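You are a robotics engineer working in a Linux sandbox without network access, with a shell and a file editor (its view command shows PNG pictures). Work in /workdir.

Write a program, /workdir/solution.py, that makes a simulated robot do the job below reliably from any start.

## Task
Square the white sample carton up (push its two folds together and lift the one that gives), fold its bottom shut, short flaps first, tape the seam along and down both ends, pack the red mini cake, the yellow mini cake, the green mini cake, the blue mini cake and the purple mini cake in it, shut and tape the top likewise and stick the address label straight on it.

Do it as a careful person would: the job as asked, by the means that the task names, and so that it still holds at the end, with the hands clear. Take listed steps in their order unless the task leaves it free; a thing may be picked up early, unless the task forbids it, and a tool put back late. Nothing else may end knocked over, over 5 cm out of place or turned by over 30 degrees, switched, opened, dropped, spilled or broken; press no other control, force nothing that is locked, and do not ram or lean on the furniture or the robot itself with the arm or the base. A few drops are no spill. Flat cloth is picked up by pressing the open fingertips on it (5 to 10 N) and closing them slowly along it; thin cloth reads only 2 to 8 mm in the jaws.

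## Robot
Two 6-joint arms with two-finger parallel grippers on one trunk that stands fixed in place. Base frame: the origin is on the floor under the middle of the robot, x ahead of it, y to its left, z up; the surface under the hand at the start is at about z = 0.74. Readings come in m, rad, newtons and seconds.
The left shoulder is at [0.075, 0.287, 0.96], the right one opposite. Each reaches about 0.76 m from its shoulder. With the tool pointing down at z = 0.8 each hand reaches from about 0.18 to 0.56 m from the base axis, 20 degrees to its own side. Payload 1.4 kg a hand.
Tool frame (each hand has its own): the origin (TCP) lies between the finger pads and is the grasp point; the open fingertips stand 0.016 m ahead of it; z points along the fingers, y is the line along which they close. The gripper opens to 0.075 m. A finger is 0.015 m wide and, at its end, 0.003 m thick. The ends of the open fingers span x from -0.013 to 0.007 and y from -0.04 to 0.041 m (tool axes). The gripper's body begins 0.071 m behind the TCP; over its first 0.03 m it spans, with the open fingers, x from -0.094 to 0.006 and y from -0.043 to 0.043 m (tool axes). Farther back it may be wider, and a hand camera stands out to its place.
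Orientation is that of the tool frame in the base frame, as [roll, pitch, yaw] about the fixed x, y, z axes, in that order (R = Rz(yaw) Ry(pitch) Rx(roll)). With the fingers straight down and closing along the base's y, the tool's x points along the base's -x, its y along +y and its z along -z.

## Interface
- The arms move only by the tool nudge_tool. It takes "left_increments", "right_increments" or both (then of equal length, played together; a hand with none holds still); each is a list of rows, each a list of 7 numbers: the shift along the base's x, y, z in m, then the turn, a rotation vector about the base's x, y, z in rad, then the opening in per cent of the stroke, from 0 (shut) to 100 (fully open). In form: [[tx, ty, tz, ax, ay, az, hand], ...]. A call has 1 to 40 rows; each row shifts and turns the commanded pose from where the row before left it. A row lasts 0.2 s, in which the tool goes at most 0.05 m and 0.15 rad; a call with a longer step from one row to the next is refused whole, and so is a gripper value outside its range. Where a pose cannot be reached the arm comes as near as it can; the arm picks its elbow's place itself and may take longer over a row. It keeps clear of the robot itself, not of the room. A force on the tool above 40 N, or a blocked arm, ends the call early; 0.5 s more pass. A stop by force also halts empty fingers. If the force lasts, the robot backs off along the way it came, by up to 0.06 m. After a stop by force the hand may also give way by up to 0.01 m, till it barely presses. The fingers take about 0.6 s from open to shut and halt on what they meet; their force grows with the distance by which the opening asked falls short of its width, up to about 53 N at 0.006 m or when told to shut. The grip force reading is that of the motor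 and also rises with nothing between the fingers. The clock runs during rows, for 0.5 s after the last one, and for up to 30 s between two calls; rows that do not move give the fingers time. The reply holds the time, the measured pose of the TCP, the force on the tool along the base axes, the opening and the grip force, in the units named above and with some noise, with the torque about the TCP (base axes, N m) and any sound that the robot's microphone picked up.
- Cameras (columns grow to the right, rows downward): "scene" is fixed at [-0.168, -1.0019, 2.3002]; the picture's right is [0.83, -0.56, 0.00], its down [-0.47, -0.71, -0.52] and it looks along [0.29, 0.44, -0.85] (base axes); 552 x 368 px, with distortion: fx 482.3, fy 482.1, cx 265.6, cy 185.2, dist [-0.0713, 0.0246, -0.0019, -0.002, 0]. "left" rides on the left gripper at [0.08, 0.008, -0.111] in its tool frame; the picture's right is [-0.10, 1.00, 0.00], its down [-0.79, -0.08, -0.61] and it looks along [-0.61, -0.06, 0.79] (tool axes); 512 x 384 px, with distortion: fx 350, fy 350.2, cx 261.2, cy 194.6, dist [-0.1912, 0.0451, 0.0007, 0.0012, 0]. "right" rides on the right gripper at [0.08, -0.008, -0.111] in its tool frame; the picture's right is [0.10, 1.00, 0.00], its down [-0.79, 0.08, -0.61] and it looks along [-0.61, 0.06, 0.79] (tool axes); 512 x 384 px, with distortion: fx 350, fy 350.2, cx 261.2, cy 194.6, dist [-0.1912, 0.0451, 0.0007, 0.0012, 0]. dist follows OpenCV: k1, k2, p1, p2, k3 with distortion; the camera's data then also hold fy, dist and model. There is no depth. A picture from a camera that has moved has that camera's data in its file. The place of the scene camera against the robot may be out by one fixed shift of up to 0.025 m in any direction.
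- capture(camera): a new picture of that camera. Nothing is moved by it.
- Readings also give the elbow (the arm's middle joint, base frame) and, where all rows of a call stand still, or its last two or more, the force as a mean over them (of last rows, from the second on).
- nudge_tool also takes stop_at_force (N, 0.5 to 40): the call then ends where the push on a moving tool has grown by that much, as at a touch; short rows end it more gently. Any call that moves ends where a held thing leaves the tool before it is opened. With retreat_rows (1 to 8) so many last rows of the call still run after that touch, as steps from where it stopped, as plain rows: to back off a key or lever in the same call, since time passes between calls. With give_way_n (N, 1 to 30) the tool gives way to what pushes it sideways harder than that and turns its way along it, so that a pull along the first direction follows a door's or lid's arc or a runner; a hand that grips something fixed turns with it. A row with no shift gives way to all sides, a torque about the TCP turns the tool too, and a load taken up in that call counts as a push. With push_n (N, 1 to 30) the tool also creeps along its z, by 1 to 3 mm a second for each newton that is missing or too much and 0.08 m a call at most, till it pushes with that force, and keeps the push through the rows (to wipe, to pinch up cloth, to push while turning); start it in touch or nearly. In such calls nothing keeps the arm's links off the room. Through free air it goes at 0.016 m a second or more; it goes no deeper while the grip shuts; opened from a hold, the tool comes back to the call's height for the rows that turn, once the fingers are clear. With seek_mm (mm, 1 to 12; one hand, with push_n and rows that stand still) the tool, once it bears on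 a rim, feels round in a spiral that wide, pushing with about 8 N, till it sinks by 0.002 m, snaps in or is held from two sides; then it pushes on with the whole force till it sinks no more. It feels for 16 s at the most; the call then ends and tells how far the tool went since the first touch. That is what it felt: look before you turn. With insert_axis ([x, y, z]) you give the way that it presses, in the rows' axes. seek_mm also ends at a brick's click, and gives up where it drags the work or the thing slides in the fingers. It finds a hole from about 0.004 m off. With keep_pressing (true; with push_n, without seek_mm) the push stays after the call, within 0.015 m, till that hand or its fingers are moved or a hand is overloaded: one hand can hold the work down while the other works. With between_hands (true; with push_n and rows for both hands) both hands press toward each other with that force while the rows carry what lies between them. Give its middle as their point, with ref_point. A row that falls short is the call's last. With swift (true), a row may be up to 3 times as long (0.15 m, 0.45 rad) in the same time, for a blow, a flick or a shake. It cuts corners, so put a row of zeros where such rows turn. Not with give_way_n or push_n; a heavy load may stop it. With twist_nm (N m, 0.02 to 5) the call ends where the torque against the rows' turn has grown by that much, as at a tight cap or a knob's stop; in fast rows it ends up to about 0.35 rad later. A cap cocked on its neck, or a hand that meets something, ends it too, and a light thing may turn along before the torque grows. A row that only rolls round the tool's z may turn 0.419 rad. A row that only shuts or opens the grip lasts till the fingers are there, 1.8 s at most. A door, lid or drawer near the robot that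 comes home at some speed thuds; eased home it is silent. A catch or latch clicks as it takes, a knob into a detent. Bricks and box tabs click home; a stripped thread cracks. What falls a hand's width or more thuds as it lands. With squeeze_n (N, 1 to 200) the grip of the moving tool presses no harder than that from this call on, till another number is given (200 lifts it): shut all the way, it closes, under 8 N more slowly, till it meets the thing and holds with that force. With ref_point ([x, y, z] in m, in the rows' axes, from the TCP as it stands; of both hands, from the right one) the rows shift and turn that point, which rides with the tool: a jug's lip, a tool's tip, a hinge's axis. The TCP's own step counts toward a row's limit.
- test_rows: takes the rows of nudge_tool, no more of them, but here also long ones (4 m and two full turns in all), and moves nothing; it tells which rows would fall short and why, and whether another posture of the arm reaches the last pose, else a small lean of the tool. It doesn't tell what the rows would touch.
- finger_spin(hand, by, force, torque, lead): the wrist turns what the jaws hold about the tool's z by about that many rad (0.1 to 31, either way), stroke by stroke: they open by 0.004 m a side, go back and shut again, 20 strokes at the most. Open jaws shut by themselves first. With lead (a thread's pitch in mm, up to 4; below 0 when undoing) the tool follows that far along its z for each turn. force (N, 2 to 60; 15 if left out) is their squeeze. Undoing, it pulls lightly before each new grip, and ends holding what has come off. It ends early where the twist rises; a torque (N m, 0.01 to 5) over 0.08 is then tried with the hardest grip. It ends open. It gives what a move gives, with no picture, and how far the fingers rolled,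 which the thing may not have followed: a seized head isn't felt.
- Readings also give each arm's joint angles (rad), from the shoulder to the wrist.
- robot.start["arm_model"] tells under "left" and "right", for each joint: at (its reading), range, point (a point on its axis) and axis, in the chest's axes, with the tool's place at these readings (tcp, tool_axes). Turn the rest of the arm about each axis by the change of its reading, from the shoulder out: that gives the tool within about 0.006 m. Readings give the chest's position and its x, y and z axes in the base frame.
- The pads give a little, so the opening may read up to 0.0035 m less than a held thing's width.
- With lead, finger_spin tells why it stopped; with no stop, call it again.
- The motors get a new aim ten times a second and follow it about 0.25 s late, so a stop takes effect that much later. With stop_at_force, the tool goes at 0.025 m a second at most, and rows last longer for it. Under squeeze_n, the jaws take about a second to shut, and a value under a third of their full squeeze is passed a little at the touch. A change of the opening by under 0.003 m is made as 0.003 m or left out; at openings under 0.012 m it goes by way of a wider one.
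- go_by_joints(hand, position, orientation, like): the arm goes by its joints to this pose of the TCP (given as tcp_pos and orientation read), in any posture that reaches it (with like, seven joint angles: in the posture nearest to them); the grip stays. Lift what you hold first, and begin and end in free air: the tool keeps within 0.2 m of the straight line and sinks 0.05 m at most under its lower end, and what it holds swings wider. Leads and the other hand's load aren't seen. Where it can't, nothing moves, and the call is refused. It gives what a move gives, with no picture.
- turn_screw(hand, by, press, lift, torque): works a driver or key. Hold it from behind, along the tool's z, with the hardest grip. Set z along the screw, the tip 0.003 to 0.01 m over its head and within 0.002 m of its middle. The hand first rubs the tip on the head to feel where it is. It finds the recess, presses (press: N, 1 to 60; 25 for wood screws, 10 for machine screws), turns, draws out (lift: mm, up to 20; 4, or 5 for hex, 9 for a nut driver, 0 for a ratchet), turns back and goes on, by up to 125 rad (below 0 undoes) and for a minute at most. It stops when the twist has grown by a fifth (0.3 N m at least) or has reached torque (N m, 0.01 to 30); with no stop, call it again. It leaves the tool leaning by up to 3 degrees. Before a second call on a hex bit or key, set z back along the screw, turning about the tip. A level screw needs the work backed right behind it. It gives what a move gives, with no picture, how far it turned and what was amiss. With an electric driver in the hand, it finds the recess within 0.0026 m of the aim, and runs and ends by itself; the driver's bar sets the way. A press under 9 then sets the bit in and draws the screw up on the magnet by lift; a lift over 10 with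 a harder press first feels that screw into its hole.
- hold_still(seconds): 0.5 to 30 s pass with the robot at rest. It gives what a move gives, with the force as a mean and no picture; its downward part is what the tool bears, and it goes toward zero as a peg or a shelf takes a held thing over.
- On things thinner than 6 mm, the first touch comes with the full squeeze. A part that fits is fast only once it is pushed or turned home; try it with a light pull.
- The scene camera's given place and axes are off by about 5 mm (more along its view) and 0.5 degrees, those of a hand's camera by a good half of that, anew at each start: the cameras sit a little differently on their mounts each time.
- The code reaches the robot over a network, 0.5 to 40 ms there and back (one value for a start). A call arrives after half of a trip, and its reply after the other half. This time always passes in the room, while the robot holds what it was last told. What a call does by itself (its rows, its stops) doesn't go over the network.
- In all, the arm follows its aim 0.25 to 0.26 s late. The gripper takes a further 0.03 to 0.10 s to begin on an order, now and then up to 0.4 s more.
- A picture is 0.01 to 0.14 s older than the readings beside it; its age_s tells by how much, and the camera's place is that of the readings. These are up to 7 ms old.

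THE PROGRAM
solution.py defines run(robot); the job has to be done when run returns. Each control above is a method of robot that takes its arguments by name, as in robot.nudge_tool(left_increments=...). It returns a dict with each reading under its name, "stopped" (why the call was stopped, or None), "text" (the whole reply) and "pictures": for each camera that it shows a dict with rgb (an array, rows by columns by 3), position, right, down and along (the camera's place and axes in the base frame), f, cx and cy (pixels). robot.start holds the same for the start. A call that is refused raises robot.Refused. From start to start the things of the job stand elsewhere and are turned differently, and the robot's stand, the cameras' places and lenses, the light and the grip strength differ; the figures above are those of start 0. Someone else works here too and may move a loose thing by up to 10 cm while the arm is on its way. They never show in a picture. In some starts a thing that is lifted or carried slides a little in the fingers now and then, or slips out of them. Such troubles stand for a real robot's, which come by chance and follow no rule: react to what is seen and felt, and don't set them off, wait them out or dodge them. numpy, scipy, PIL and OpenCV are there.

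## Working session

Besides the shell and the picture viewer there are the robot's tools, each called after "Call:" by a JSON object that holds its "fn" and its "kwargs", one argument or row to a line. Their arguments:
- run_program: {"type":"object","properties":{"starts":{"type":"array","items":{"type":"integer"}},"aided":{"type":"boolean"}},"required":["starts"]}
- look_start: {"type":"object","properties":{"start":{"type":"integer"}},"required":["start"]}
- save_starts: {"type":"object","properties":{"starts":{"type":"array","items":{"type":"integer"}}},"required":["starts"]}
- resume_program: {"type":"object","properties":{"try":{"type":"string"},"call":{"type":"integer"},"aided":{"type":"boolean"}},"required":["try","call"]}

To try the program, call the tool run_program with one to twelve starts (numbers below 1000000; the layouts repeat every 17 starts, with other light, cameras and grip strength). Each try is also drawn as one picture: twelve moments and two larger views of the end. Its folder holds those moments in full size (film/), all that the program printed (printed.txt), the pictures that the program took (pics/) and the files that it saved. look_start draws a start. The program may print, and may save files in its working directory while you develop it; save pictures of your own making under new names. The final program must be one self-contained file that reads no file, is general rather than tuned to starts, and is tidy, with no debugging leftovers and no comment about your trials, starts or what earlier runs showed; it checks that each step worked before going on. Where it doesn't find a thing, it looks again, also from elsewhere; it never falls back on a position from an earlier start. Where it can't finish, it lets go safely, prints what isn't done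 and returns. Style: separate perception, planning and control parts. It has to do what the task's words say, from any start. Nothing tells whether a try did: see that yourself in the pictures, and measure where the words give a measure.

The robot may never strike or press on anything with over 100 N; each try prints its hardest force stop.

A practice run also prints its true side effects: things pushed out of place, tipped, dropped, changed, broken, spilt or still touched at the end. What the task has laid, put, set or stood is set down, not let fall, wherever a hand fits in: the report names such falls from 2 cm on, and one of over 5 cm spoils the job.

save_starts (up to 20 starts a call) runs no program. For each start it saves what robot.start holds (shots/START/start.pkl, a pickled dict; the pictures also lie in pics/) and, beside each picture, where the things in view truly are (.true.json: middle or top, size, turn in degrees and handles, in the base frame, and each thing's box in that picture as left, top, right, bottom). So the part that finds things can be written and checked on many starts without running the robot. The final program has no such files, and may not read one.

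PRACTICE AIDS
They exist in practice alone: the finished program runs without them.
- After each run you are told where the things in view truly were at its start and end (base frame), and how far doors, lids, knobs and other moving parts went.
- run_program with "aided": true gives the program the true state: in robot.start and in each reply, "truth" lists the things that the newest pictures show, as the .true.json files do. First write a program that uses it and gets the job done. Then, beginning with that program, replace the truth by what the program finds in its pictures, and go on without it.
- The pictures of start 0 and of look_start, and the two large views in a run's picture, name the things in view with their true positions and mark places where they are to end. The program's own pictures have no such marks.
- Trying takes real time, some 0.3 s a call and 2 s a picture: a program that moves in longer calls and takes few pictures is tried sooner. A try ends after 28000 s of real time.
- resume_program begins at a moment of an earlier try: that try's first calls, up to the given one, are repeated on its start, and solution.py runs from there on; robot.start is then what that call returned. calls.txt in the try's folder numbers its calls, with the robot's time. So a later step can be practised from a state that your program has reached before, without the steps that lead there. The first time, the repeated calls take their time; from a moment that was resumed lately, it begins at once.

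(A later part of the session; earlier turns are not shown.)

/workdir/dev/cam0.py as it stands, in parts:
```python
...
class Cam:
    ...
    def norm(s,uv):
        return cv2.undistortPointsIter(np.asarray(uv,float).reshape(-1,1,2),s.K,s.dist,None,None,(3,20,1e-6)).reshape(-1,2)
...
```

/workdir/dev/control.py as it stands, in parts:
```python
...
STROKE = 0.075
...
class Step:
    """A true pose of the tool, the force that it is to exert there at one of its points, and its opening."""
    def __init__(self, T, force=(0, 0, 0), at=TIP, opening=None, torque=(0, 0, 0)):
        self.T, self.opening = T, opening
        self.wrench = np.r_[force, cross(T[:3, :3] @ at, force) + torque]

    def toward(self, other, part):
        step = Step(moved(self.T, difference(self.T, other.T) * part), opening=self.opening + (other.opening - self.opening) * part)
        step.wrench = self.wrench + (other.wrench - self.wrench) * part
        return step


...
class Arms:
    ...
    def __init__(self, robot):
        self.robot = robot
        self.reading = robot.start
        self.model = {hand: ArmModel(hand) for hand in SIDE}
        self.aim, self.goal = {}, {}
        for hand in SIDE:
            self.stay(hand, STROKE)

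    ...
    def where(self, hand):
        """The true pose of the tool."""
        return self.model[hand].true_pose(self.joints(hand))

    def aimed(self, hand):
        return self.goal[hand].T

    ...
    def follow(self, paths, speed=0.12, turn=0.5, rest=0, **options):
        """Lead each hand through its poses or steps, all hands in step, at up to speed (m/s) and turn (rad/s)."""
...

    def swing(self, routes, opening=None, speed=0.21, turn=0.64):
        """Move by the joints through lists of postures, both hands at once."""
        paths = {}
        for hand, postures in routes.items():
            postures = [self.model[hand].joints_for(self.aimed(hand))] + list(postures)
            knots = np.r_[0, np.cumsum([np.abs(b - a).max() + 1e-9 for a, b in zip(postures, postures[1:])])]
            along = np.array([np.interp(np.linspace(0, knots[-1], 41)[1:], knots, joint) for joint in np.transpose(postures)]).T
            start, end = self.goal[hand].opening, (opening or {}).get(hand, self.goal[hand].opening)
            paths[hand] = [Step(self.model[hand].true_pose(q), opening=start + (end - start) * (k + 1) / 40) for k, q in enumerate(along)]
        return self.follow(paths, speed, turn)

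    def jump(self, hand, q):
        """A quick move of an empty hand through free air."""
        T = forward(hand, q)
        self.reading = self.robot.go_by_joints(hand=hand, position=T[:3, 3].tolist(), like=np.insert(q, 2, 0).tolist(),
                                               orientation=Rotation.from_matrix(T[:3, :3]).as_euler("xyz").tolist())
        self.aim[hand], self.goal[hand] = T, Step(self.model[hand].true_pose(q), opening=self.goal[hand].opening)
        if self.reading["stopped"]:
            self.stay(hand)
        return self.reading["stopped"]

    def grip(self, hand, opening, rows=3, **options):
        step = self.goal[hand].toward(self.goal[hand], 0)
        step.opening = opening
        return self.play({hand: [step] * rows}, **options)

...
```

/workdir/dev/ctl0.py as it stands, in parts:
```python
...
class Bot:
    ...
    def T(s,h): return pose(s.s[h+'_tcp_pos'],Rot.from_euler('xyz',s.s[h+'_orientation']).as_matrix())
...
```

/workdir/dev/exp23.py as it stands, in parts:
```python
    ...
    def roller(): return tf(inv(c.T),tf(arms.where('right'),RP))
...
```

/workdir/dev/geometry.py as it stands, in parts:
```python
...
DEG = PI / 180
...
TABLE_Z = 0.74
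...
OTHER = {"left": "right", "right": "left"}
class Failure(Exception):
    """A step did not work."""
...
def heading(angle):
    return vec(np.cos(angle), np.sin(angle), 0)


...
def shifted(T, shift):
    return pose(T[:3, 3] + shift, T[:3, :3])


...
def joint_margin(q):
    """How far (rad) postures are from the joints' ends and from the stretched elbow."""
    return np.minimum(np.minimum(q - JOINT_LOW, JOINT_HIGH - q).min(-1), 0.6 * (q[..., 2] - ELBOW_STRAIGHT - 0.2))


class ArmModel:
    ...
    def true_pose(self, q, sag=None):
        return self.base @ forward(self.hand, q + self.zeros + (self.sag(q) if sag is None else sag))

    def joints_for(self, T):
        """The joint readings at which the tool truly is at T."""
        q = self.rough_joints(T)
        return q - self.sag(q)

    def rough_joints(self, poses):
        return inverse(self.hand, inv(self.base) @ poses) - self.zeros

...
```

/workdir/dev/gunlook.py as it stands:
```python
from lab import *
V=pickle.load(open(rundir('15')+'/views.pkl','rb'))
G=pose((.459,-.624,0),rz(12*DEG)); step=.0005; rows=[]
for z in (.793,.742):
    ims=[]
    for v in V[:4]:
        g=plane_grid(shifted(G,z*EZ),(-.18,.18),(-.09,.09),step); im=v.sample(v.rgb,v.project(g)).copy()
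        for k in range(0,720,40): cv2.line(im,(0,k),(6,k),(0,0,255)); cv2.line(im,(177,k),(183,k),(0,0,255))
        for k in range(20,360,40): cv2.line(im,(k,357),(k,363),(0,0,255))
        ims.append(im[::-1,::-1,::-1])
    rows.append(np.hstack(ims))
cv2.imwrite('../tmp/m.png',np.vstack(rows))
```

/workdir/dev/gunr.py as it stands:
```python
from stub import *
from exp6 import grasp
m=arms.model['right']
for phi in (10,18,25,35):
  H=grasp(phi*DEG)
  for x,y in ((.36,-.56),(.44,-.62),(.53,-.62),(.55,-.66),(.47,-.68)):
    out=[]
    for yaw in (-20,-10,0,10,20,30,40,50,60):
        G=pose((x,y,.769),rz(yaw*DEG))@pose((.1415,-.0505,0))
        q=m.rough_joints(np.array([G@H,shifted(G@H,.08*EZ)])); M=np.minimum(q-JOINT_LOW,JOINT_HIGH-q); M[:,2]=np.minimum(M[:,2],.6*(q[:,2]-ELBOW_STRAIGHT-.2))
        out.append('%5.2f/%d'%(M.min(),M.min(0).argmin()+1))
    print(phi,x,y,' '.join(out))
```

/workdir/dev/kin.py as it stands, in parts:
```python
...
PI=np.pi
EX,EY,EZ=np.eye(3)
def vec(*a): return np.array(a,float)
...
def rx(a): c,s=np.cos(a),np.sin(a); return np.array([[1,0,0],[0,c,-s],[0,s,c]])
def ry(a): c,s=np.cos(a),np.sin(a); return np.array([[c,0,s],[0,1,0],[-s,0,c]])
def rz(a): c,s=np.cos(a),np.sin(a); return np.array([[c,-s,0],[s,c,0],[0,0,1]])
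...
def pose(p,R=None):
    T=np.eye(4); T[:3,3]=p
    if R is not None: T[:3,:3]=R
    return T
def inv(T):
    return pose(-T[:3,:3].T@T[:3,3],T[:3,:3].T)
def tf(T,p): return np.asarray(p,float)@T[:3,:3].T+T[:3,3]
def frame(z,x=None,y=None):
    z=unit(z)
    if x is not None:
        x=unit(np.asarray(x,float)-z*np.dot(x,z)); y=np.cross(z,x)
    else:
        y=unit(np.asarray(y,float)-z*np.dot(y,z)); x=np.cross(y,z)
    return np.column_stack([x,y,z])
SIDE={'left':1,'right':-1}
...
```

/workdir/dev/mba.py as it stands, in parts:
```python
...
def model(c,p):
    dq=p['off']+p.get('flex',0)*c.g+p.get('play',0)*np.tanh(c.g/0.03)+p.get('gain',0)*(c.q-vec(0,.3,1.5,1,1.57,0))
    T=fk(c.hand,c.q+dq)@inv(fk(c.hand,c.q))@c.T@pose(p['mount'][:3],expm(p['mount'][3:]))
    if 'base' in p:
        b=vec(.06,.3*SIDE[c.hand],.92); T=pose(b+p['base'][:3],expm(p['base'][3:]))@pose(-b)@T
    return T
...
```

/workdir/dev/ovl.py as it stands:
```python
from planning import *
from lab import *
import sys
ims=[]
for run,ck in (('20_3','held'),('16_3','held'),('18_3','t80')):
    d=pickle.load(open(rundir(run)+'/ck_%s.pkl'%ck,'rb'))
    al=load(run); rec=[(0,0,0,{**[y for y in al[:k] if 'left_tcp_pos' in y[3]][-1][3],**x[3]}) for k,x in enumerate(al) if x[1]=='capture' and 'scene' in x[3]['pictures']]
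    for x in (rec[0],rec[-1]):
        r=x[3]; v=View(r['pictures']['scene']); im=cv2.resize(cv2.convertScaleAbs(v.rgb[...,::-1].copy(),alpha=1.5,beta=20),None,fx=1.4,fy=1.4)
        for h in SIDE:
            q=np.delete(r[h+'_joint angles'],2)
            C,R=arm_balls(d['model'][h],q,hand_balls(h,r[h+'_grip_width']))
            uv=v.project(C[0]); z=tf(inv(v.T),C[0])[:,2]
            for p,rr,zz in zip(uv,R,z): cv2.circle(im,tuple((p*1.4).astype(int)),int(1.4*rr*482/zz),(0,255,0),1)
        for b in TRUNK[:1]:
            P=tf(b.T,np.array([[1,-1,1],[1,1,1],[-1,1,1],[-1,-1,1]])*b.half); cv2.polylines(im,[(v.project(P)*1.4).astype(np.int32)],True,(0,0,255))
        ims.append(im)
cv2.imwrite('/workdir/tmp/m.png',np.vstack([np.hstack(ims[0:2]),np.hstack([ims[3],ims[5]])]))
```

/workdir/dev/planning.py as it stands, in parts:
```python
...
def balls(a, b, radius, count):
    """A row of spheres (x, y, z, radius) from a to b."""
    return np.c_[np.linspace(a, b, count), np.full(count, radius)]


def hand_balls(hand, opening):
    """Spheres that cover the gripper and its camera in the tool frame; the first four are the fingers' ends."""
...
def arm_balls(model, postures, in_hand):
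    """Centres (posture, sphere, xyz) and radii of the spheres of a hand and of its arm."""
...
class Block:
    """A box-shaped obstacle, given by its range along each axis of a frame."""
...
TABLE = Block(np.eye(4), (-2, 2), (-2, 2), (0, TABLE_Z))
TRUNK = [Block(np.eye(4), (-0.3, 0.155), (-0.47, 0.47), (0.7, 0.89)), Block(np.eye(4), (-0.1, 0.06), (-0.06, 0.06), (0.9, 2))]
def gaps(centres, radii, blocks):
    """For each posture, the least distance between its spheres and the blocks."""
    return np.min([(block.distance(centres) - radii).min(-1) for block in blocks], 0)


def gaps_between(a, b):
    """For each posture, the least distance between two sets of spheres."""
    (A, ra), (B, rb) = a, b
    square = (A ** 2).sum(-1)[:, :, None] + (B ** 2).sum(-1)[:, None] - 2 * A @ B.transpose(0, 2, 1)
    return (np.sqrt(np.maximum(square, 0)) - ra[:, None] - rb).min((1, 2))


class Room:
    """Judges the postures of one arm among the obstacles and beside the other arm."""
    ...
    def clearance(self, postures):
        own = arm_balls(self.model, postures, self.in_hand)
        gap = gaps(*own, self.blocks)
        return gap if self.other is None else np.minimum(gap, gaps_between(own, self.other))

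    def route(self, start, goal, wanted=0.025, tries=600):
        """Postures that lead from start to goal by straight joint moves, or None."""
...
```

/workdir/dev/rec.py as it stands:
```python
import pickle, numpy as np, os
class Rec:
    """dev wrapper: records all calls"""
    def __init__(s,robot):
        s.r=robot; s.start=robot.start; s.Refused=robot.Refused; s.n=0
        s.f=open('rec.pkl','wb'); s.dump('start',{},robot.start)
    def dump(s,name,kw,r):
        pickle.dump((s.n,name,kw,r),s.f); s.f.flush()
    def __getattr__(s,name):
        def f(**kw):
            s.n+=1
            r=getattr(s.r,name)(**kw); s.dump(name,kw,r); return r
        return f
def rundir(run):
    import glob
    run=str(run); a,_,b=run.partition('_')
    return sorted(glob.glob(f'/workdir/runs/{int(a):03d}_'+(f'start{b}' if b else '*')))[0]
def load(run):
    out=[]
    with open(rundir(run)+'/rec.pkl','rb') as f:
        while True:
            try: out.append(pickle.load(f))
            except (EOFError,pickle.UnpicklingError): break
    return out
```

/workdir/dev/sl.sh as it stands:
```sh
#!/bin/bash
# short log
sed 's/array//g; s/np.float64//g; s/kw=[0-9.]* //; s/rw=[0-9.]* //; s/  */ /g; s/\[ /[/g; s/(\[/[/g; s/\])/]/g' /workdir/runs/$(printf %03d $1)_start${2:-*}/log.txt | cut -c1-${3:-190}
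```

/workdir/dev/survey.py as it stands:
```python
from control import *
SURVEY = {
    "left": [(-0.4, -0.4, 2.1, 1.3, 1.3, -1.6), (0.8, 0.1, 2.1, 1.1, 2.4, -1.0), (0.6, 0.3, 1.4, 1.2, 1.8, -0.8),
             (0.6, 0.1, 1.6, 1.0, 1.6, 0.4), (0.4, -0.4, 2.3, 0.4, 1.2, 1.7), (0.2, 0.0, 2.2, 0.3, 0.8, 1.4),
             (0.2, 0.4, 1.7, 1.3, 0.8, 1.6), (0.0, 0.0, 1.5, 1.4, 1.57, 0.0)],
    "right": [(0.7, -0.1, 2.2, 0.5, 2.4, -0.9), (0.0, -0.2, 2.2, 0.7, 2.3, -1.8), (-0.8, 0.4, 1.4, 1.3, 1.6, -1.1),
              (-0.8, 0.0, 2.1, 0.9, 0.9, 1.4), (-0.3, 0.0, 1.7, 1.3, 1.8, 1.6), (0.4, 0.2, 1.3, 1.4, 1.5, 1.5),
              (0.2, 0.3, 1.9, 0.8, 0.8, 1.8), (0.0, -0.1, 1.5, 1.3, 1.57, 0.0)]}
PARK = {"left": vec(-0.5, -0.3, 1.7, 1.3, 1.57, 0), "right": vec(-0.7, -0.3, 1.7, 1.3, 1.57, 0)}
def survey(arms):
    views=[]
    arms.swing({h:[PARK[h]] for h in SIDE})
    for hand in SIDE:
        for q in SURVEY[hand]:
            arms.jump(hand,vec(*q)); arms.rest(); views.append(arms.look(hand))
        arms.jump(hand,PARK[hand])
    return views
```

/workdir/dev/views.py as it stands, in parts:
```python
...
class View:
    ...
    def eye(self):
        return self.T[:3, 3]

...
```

View /workdir/tmp/m.png

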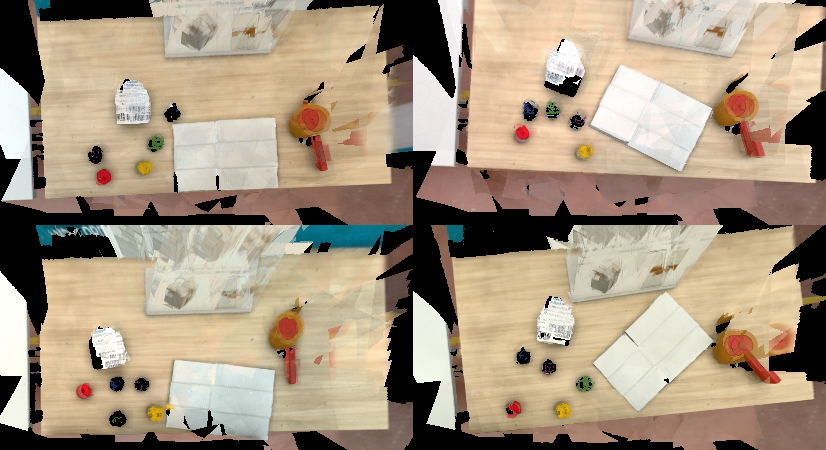

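```bash
cd /workdir/dev; mkdir -p old/exp; git init -q . 2>/dev/null; cp things.py mover.py old/; mv exp*.py hold?.py gunr.py t2s.py tumb?.py stiff*.py gunlook.py ba.py cam0.py ctl0.py fitk.py kin.py mba.py sfm.py pick_survey.py mosaic.py ovl.py old/exp/
cat > things.py <<'EOF'
from planning import *


# =====================================================================================
# The things of the job
# =====================================================================================
LENGTH, WIDTH, HEIGHT, FLAP, CARD = 0.2435, 0.1735, 0.101, 0.086, 0.0035
SHORT_HEIGHT = HEIGHT - 2 * CARD
END, TOP = (LENGTH + CARD) / 2, (HEIGHT + CARD) / 2
LEFT_FLAP, RIGHT_FLAP, NEAR_FLAP, FAR_FLAP = (1, 0, -1), (1, 0, 1), (1, 1, -1), (1, 1, 1)
FLAT = 88 * DEG


class Carton:
    """The carton's frame lies in its middle, x along the seam and z through the end that is being worked on.
    Flaps are named (end, axis, side); their angles count inward from the wall. Shear is what it lacks of being square."""

    def __init__(self, T, flaps=None, shear=0.0):
        self.T, self.shear = T, shear
        self.flaps = dict(flaps or {(end, axis, side): 0.0 for end in (1, -1) for axis in (0, 1) for side in (1, -1)})

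    def at(self, x, y, z):
        return tf(self.T, (x, y, z))

    def moved_to(self, T):
        return Carton(T, self.flaps, self.shear)

    def folded(self, flaps):
        return Carton(self.T, {**self.flaps, **flaps}, self.shear)

    def other_end(self):
        """The same carton with its frame turned to the other end."""
        flaps = {(-end, axis, -side if axis else side): angle for (end, axis, side), angle in self.flaps.items()}
        return Carton(self.T @ pose(R=rx(PI)), flaps, -self.shear)

    def hinge(self, end, axis, side):
        """Frame on a flap's crease: x outward, z along the wall toward the flap."""
        skew = rz(-self.shear)
        if axis:
            middle, outward = skew[:, 1] * WIDTH / 2 * side + end * HEIGHT / 2 * EZ, side * EY
        else:
            middle, outward = EX * LENGTH / 2 * side + end * SHORT_HEIGHT / 2 * EZ, side * skew[:, 0]
        return self.T @ pose(middle, frame(end * EZ, x=outward))

    def flap(self, key, angle=None):
        """The crease's frame, turned inward with its flap."""
        return self.hinge(*key) @ pose(R=ry(-(self.flaps[key] if angle is None else angle)))

    def blocks(self, without=()):
        blocks = []
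        for key in self.flaps:
            half = (WIDTH, LENGTH)[key[1]] / 2
            if key[0] == 1:
                blocks.append(Block(self.hinge(*key), (-CARD / 2, CARD / 2), (-half, half), (-HEIGHT, 0)))
            if key not in without:
                blocks.append(Block(self.flap(key), (-CARD / 2, CARD / 2), (-half, half), (0, FLAP)))
        return blocks


def on_table(place, yaw=0.0, height=0.0):
    return pose((place[0], place[1], TABLE_Z + height), rz(yaw))


def lying(yaw):
    """Axes of a carton that lies on a long wall with its working end toward the robot."""
    return rz(yaw) @ rx(PI / 2)


class Gun:
    """The tape gun's frame lies in its roller, x from the handle to the roller, y toward the roll and z along the roller."""
    MASS, CENTRE, MIDDLE = 0.42, vec(-0.125, 0.045, 0), vec(-0.1415, 0.0505, 0)
    ROLLER, HALF_WIDTH = 0.012, 0.029
    BALLS = np.vstack([balls((0, 0, -0.015), (0, 0, 0.015), 0.015, 2), balls((-0.03, 0.012, 0), (-0.055, 0.015, 0), 0.027, 2),
                       [np.r_[vec(-0.1045, 0.059, 0) + 0.031 * heading(a), 0.029] for a in np.arange(8) * PI / 4],
                       balls((-0.15, 0.005, -0.011), (-0.15, 0.09, -0.011), 0.018, 3), balls((-0.17, 0.032, 0), (-0.283, 0.032, 0), 0.017, 5)])

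    def __init__(self, T):
        self.T = T

    @classmethod
    def lying_at(cls, place, yaw):
        return cls(on_table(place, yaw, cls.HALF_WIDTH) @ pose(-cls.MIDDLE))

    def blocks(self):
        return [Block(self.T, (-0.158, -0.05), (0.0, 0.113), (-0.029, 0.029)), Block(self.T, (-0.06, 0.012), (-0.012, 0.04), (-0.029, 0.029)),
                Block(self.T, (-0.295, -0.15), (0.021, 0.043), (-0.029, 0.017))]


class Cake:
    """A mini cake; its frame lies in the middle of its base."""
    RADIUS, HEIGHT = 0.0275, 0.04
    BALLS = np.array([np.r_[0.009 * heading(a)[:2], 0.02, 0.02] for a in np.arange(4) * PI / 2])

    def __init__(self, T):
        self.T = T

    def blocks(self):
        return [self]

    def distance(self, points):
        local = tf(inv(self.T), points)
        outside = np.stack([np.hypot(local[..., 0], local[..., 1]) - self.RADIUS, np.abs(local[..., 2] - self.HEIGHT / 2) - self.HEIGHT / 2], -1)
        return np.sqrt((np.maximum(outside, 0) ** 2).sum(-1)) + np.minimum(outside.max(-1), 0)


class Feeder:
    """The label feeder; its frame lies in the middle of the label, x from the free end inward."""
    LABEL, HEIGHT = vec(0.114, 0.076), 0.075

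    def __init__(self, T):
        self.T = T

    def blocks(self):
        return [Block(self.T, (-0.033, 0.087), (-0.06, 0.06), (-self.HEIGHT, 0)), Block(self.T, (-0.057, 0.057), (-0.038, 0.038), (-0.001, 0.001))]


class Bench:
    """The free part of the table: its frame lies on the near edge, x inward; the board's foot stands `depth` behind it."""

    def __init__(self, T, depth):
        self.T, self.depth = T, depth

    def inside(self, points):
        """How far points lie behind the near edge."""
        return tf(inv(self.T), points)[..., 0]

    def edge(self, y):
        return -self.inside(vec(0, y, 0)) / self.T[0, 0]

    def blocks(self):
        return [Block(self.T @ pose((self.depth, 0, 0), ry(12 * DEG)), (0, 0.3), (-1, 1), (-0.1, 0.45))]


def carried(T, spheres):
    return np.c_[tf(T, spheres[:, :3]), spheres[:, 3]]
EOF
python - <<'EOF'
s=open('mover.py').read()
a=s.index("def roomiest"); 
open('search.py','w').write("from things import *\n\n\n"+s[a:])
EOF
cat > mover.py <<'EOF'
from search import *


class Mover(Arms):
    """Arms that find their own way among the known things."""

    def __init__(self, robot):
        super().__init__(robot)
        self.things = {"fixed": TRUNK + [TABLE]}
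        self.held = {hand: np.zeros((0, 4)) for hand in SIDE}

    def blocks(self, without=()):
        return [block for name, thing in self.things.items() if name not in without
                for block in (thing.blocks() if hasattr(thing, "blocks") else thing)]

    def shape(self, hand, opening=None):
        return np.vstack([hand_balls(hand, self.goal[hand].opening if opening is None else opening), self.held[hand]])

    def posture(self, hand):
        return self.model[hand].joints_for(self.aimed(hand))

    def spheres(self, hand, poses, opening=None):
        return arm_balls(self.model[hand], self.model[hand].rough_joints(np.asarray(poses)), self.shape(hand, opening))

    def room(self, hand, opening=None, without=(), alone=False):
        other = OTHER[hand]
        return Room(self.model[hand], self.shape(hand, opening), self.blocks(without), None if alone else self.spheres(other, self.aimed(other)))

    def merits(self, hand, poses, opening=None, without=(), touched=(), alone=True, ends=2):
        """How roomy each pose is: the least of joint margin (rad) and clearance (dm).
        The fingers' ends count for nothing, and the hand may come close to the touched blocks."""
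        poses = np.asarray(poses)
        postures = self.model[hand].rough_joints(poses.reshape(-1, 4, 4))
        merits = joint_margin(postures)
        reached = merits > -0.05
        if reached.any():
            room = self.room(hand, opening, without, alone)
            room.in_hand = room.in_hand[ends:]
            room_merits = 10 * room.clearance(postures[reached])
            if touched:
                room_merits = np.minimum(room_merits, 0.05 + 20 * gaps(*arm_balls(room.model, postures[reached], room.in_hand), touched))
            merits[reached] = np.minimum(merits[reached], room_merits)
        return merits.reshape(poses.shape[:-2])

    def way(self, hand, target, opening):
        q = self.model[hand].joints_for(target) if np.ndim(target) == 2 else target
        if joint_margin(q) < -0.1:
            raise Failure("a pose is beyond the reach of the %s arm" % hand)
        return self.room(hand, max(self.goal[hand].opening, opening)).route(self.posture(hand), q)

    def travel(self, targets, opening=None, **options):
        """Move hands to postures or poses, round whatever is in the way; both at once where they stay well apart."""
        opening = {hand: self.goal[hand].opening if opening is None else opening[hand] if isinstance(opening, dict) else opening for hand in targets}
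        waiting = list(targets)
        while waiting:
            routes = {hand: route for hand in waiting for route in [self.way(hand, targets[hand], opening[hand])] if route}
            if not routes:
                stuck = OTHER[waiting[0]]
                if len(waiting) < 2 or norm(self.posture(stuck) - PARK[stuck]) < 0.01:
                    raise Failure("the %s arm has no free way" % waiting[0])
                self.travel({stuck: PARK[stuck]})
                continue
            if len(routes) == 2:
                a, b = (arm_balls(self.model[hand], self.postures_along(hand, routes[hand]), self.shape(hand, STROKE)) for hand in SIDE)
                if min(gaps_between((a[0][i], a[1]), (b[0][j], b[1])).min() for i, j in (np.s_[5:, :-5], np.s_[:, :], np.s_[:-5, 5:])) < 0.03:
                    del routes["left"]
            stop = self.swing(routes, opening, **options)
            if stop:
                raise Failure("an arm was stopped on its way: %s" % stop)
            waiting = [hand for hand in waiting if hand not in routes]

    def take(self, hand, spheres, mass=0.0, centre=(0, 0, 0)):
        """From now on the hand carries these spheres and this mass, given in the tool frame."""
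        self.held[hand], self.model[hand].load = spheres, (mass, np.asarray(centre, float))

    def let_go(self, hand, opening):
        self.take(hand, np.zeros((0, 4)))
        self.grip(hand, opening)
EOF
python - <<'EOF'
s=open('control.py').read()
old=s[s.index("    def swing("):s.index("    def jump(")]
new='''    def postures_along(self, hand, postures, count=40):
        """Evenly spaced postures from the present one through the given ones."""
        postures = [self.model[hand].joints_for(self.aimed(hand))] + list(postures)
        knots = np.r_[0, np.cumsum([np.abs(b - a).max() + 1e-9 for a, b in zip(postures, postures[1:])])]
        return np.array([np.interp(np.linspace(0, knots[-1], count + 1)[1:], knots, joint) for joint in np.transpose(postures)]).T

    def swing(self, routes, opening=None, speed=0.21, turn=0.64):
        """Move by the joints through lists of postures, both hands at once."""
        paths = {}
        for hand, postures in routes.items():
            along = self.postures_along(hand, postures)
            start, end = self.goal[hand].opening, (opening or {}).get(hand, self.goal[hand].opening)
            paths[hand] = [Step(self.model[hand].true_pose(q), opening=width) for q, width in zip(along, np.linspace(start, end, len(along)))]
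        return self.follow(paths, speed, turn)

'''
s=s.replace(old,new)
s+='''
    def track(self, legs, free=np.eye(3), gain=0.6, **options):
        """Follow legs of steps, one leg a call, and make up along the free directions for where the tools fall short."""
        for leg in legs:
            stop = self.follow({hand: [step.shifted(self.bias[hand]) for step in steps] for hand, steps in leg.items()}, **options)
            if stop:
                raise Failure("an arm was stopped: %s" % stop)
            for hand, steps in leg.items():
                short = tf(steps[-1].T, steps[-1].at) - tf(self.where(hand), steps[-1].at)
                self.bias[hand] = np.clip(self.bias[hand] + gain * (short @ np.transpose(free)) @ free, -0.03, 0.03)
'''
s=s.replace("        self.T, self.opening = T, opening\n","        self.T, self.at, self.opening = T, at, opening\n")
s=s.replace("    def toward(self","""    def shifted(self, shift):
        step = Step(shifted(self.T, shift), at=self.at, opening=self.opening)
        step.wrench = self.wrench
        return step

    def toward(self""")
s=s.replace("        self.aim, self.goal = {}, {}\n","        self.aim, self.goal, self.bias = {}, {}, {hand: np.zeros(3) for hand in SIDE}\n")
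s=s.replace("            along = self.postures_along(hand, postures)\n","            along, self.bias[hand] = self.postures_along(hand, postures), np.zeros(3)\n")
open('control.py','w').write(s)
EOF
cat search.py | head -30
```

```text
from things import *


def roomiest(merits, step=1):
    """Merits by (waypoint, manner, setting): one manner, and a setting at each waypoint that changes by little.
    Returns the manner, the settings and their least merit."""
    cost = np.exp(-np.clip(merits, -0.5, 0.5) / 0.06)
    settings = np.arange(merits.shape[2])
    change = np.abs(settings[:, None] - settings)
    change = np.where(change > step, 1e9, 0.003 * change ** 2)
    total, came_from = cost[0], []
    for row in cost[1:]:
        options = total[:, None, :] + change
        came_from.append(options.argmin(2))
        total = options.min(2) + row
    manner, setting = np.unravel_index(total.argmin(), total.shape)
    chosen = [setting]
    for back in came_from[::-1]:
        chosen.insert(0, back[manner, chosen[0]])
    return manner, chosen, float(merits[np.arange(len(chosen)), manner, chosen].min())


ATTITUDES = np.array([rz(a * DEG) @ ry((p - 90) * DEG) @ FINGERS_DOWN @ rz(r * DEG)
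                      for p in range(20, 101, 10) for a in range(-105, 106, 15) for r in range(-100, 101, 25)])


def poses_at(points, attitudes, held=TIP):
    """Poses by (point, attitude) that bring a point of the tool to each of the points."""
    T = np.tile(np.eye(4), (len(points), len(attitudes), 1, 1))
    T[..., :3, :3], T[..., :3, 3] = attitudes, np.asarray(points)[:, None] - attitudes @ held
```

```bash
cd /workdir/dev; ls ../runs | tr '\n' ' ' | cut -c1-400; echo; for r in 11 12; do echo == $r; ./sl.sh $r 3 150 | grep -v TEXT | sed 's/\[0\.3[0-9]*, -0\.2[0-9]*, 0\.74[0-9]*\] yaw [-0-9.]* //' | tail -16; done; echo == 14;  ./sl.sh 14 3 130 | grep -v TEXT | sed 's/\[0\.3[0-9]*, -0\.2[0-9]*, 0\.74[0-9]*\] yaw [-0-9.]* //' | awk 'NR%3==1' | tail -12
```

```text
002_start1 003_start6 004_start6 005_start3 005_start4 006_start10 006_start11 006_start15 006_start3 007_start3 008_start3 009_start3 010_start3 011_start3 012_start3 013_start3 014_start3 015_start3 016_start3 017_start3 018_start3 019_start3 020_start3 021_start3 022_start3 023_start3 024_start3 025_start3 026_start3 027_start3 028_start3 029_start3 030_start3 031_start3 032_start3 033_start3 0

== 11
down [54] lw=2.0 None yaw None tilt None [-133.6 3. 1.3] [307.6 2.6 0.7] [31, -24] [-0.4 -1.4 -2.4] [-0.2 0.8 -2.4]
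('at', 25, 0.005) [60] lw=2.0 tilt 0 [-133.6 3. 1.3] [297.7 -0.6 4.5] [31, -25] [-0.4 -1.4 -2.4] [0.8 -0.4 1.7]
(32, 25, 3) [61] lw=2.0 tilt 0 [-124.5 0.4 3.2] [282.7 -1.6 7.2] [32, -27] [-0.1 -3.2 -2.2] [0.4 1.6 1.3]
(32, 25, 12) [62] lw=2.0 tilt 0 [-122.2 2.1 5.2] [279.5 -1. 7.6] [33, -27] [0.2 -12. -2.3] [-0.1 10.1 1.5]
(32, 25, 25) [63] lw=2.3 tilt 0 [-118.9 4.1 6.8] [275.7 -0.1 8.5] [33, -28] [0.4 -24. -1.4] [0.2 22.1 0.5]
('lift', 0.007) [64] lw=2.5 tilt 0 [-118.2 4.5 7.3] [276.8 0.6 9.5] [33, -27] [0.3 -23.9 -1.4] [0.7 21.5 2.2]
('lift', 0.02) [65] lw=6.4 rbf=0.2 tilt 0 [-117.2 5.5 7.5] [277.5 5.6 21.3] [34, -27] [0.1 -23.5 -1.2] [0.9 20.8 2.1]
ck up 66
== 12
(60, 3) [79] lw=55.3 rbf=0.2 None yaw None tilt None [-125.5 0.5 4.6] [208.7 1.8 142.2] [32, -24] [0.5 -5.5 -5. ] [0.1 3. 1.9]
(75, 3) [80] lw=73.4 rbf=0.2 None yaw None tilt None [-125.1 0.7 4.2] [164.1 -1.2 164.3] [32, -25] [0.4 -5. -4.5] [0.1 2.6 -0.4]
(85, 3) [82] fbf=0.5 lw=85.7 rbf=0.2 tilt 0 [-125.3 1. 4. ] [128.8 -1.7 171.2] [32, -30] [0.4 -5. -4.4] [-0.2 2.6 -4.
(90, 3) [83] fbf=0.5 lw=91.7 rbf=0.2 tilt 0 [-125.2 1.6 3.9] [111.8 -1.8 172.1] [32, -31] [0.3 -4.8 -4.3] [-0.3 1.7 -
(95, 3) [84] fbf=0.5 ltf=1.1 lw=96.8 rbf=0.2 tilt 0 [-125.1 1.4 3.7] [97.6 -2.4 170.8] [32, -31] [0.3 -4.7 -4. ] [-0.
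(100, 3) [85] fbf=0.5 ltf=3.7 lw=102.2 rbf=0.2 tilt 0 [-124.9 1.6 3.8] [88.4 -2.8 168.7] [32, -30] [0.2 -4.5 -4. ] [-
(105, 3) [86] ktf=0.5 fbf=0.5 ltf=2.1 lw=112.2 rbf=0.2 tilt 1 [-123.5 3.1 3.5] [77.2 -0.9 161.3] [32, -29] [-0. -3.9 
ck up 87
rest [88] ktf=0.5 fbf=0.5 ltf=2.1 lw=112.1 rbf=0.2 tilt 1 [-123.5 3.1 3.1] [77.2 -0.9 161.3] [32, -29] [-0. -3.8 -3.5
(100, 0) [89] ktf=0.5 fbf=0.5 ltf=1.3 lw=107.7 rbf=0.2 tilt 0 [-123.6 3.8 2.5] [89.1 -2.1 164.7] [32, -29] [-0.3 -1.3
(90, 0) [90] ktf=0.5 fbf=0.5 ltf=1.3 lw=98.4 rbf=0.2 tilt 0 [-123.6 3.8 2.5] [115.7 -3. 170.2] [32, -29] [-0.3 -1.3 -
(80, 0) [91] ktf=0.5 fbf=0.5 ltf=1.3 lw=89.4 rbf=0.2 tilt 0 [-123.6 3.8 2.5] [142.2 -3.5 171.7] [32, -29] [-0.3 -1.3 
(70, 0) [92] ktf=0.5 fbf=0.5 ltf=1.3 lw=79.8 rbf=0.2 tilt 0 [-123.8 4.1 2.4] [170. -4. 168.1] [32, -29] [-0.3 -1.3 -3
(60, 0) [93] ktf=0.5 fbf=0.5 ltf=1.3 lw=69.2 rbf=0.2 tilt 0 [-123.8 4.1 2.4] [199.6 -4.6 159. ] [32, -28] [-0.3 -1.3 
(50, 0) [94] ktf=0.5 fbf=0.5 ltf=1.3 lw=52.6 rbf=0.2 tilt 0 [-123.8 4.1 2.4] [222.3 -4.6 135.8] [32, -28] [-0.3 -1.3 
rest [95] ktf=0.5 fbf=0.5 ltf=1.3 lw=52.4 rbf=0.2 tilt 0 [-123.8 4.1 2.4] [222.6 -4.1 135.6] [32, -28] [-0.3 -1.3 -3.
== 14
(np.int64(112), 2) [114] ktf=0.5 fbf=0.5 lw=114.6 rbf=0.2 tilt 0 [-348.9 1.9 146.7] [55. -0.8 156
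(104, 6) [117] ktf=0.5 fbf=0.5 lw=105.4 rbf=0.2 tilt 0 [-348.9 1.9 146.7] [79.6 -0.1 165.4] [0.1 
(np.int64(124), 6) [120] ktf=0.5 fbf=0.5 lw=125.0 rbf=0.2 tilt 0 [-348.9 1.9 146.7] [25.4 0. 141.
(np.int64(136), 6) [123] ktf=0.5 fbf=0.5 lw=135.0 rbf=0.2 tilt 0 [-348.9 1.9 146.7] [1.6 0.5 123.
(145, 6) [126] ktf=0.5 fbf=0.5 lw=135.0 rbf=0.2 tilt 0 [-348.9 1.9 146.7] [-0.3 -0.3 122.7] [0.2 
(np.int64(137), 2) [129] ktf=0.5 fbf=0.5 lw=135.0 rbf=0.2 tilt 0 [-348.9 1.9 146.7] [-0.4 -0.1 12
(np.int64(125), 2) [132] ktf=0.5 fbf=0.5 lw=126.6 rbf=0.2 tilt 0 [-348.9 1.9 146.7] [23.3 -0.7 13
(np.int64(113), 2) [135] ktf=0.5 fbf=0.5 lw=114.7 rbf=0.2 tilt 0 [-348.9 1.9 146.7] [54.8 -0.5 15
(104, 6) [138] ktf=0.5 fbf=0.5 lw=105.2 rbf=0.2 tilt 0 [-348.9 1.9 146.7] [79.7 1. 161.7] [0. -0.
(95, 0) [140] ktf=0.5 fbf=0.5 lw=93.8 rbf=0.2 tilt 0 [-348.9 1.9 146.7] [107.6 -0. 176.2] [-0.2 0
(80, 0) [143] ktf=0.5 fbf=0.5 lw=93.1 rbf=0.2 tilt 0 [-348.9 1.9 146.7] [151.2 0.1 175. ] [-0.3 -
(65, 0) [146] ktf=0.5 lw=93.1 rbf=0.2 tilt 0 [-348.9 1.9 146.7] [195. 0.7 161.5] [-0.4 0.2 -1.1]
```

```bash
cd /workdir/dev; ./sl.sh 12 3 220 | grep -v TEXT | sed 's/\[0\.3[0-9]*, -0\.2[0-9]*, 0\.74[0-9]*\] yaw [-0-9.]* //; s/None yaw None tilt None//; s/rbf=0.2//' | head -9; python - <<'EOF'
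from lab import *
al=load('12_3')
for n,name,kw,r in al[1:22:3]:
    if name=='nudge_tool': print(n,{k:len(v) for k,v in kw.items() if 'incr' in k},r['right_tcp_pos'],np.round(r['right_orientation'],2))
EOF
```

```text
start [66] lw=6.4   [-111.3 1.3 7.5] [283.3 1.4 21.3] [34, -27] [0.1 -23.5 -1.2] [0.9 20.8 2.1]
(10, 18) [67] lw=9.1   [-113.8 0.7 5.7] [283. 1. 28.4] [33, -27] [-0.1 -15.3 -0.2] [-0.9 17.1 0.7]
(15, 14) [68] lw=13.8   [-115.6 0.8 5.2] [281.4 2.6 41.6] [33, -26] [0.1 -12.3 -1. ] [-0.9 13.2 1.1]
(15, 10) [69] lw=14.1   [-116.8 0.7 5.1] [281.8 2.2 42.9] [33, -26] [0.1 -8.8 -1.5] [-0.7 9.4 1. ]
(15, 7) [70] lw=14.1   [-117.6 -0.2 4.8] [282.4 0.4 43.3] [33, -25] [0.2 -6.2 -1.7] [-0.3 6.7 1.2]
(15, 5) [71] lw=10.9   [-119.1 0.1 3.8] [283.3 0.4 43.9] [32, -25] [0.1 -4.6 -2. ] [-0.2 4.9 1.2]
(20, 7) [72] lw=10.9   [-118.1 -0.2 4.6] [281.1 -0.5 57.5] [32, -25] [0.3 -6.4 -1.9] [-0.2 7.2 0.5]
(30, 6) [73] lw=10.9   [-118.6 0.2 4.8] [275.5 1.7 80.4] [33, -24] [0.2 -5.6 -2.3] [-0.2 7. 1.1]
(30, 4) [74] lw=10.5   [-119.5 0.6 4.6] [276.2 1.2 82.6] [32, -23] [0.2 -4. -2.6] [-0. 5.4 0.7]
67 {'left_increments': 3, 'right_increments': 3} [0.383, -0.4954, 0.786] [ 2.68 -0.01 -3.09]
70 {'left_increments': 1, 'right_increments': 1} [0.3831, -0.4944, 0.8011] [ 2.7  -0.02 -3.08]
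73 {'left_increments': 4, 'right_increments': 4} [0.3848, -0.4876, 0.8383] [ 2.74 -0.01 -3.08]
76 {'left_increments': 1, 'right_increments': 1} [0.3838, -0.4886, 0.84] [ 2.74 -0.01 -3.08]
79 {'left_increments': 6, 'right_increments': 6} [0.383, -0.4208, 0.8993] [ 2.73 -0.02 -3.08]
82 {'left_increments': 4, 'right_increments': 4} [0.3773, -0.3423, 0.9265] [ 2.63 -0.03 -3.1 ]
85 {'left_increments': 2, 'right_increments': 2} [0.3752, -0.3028, 0.9238] [ 2.62 -0.03 -3.1 ]
```

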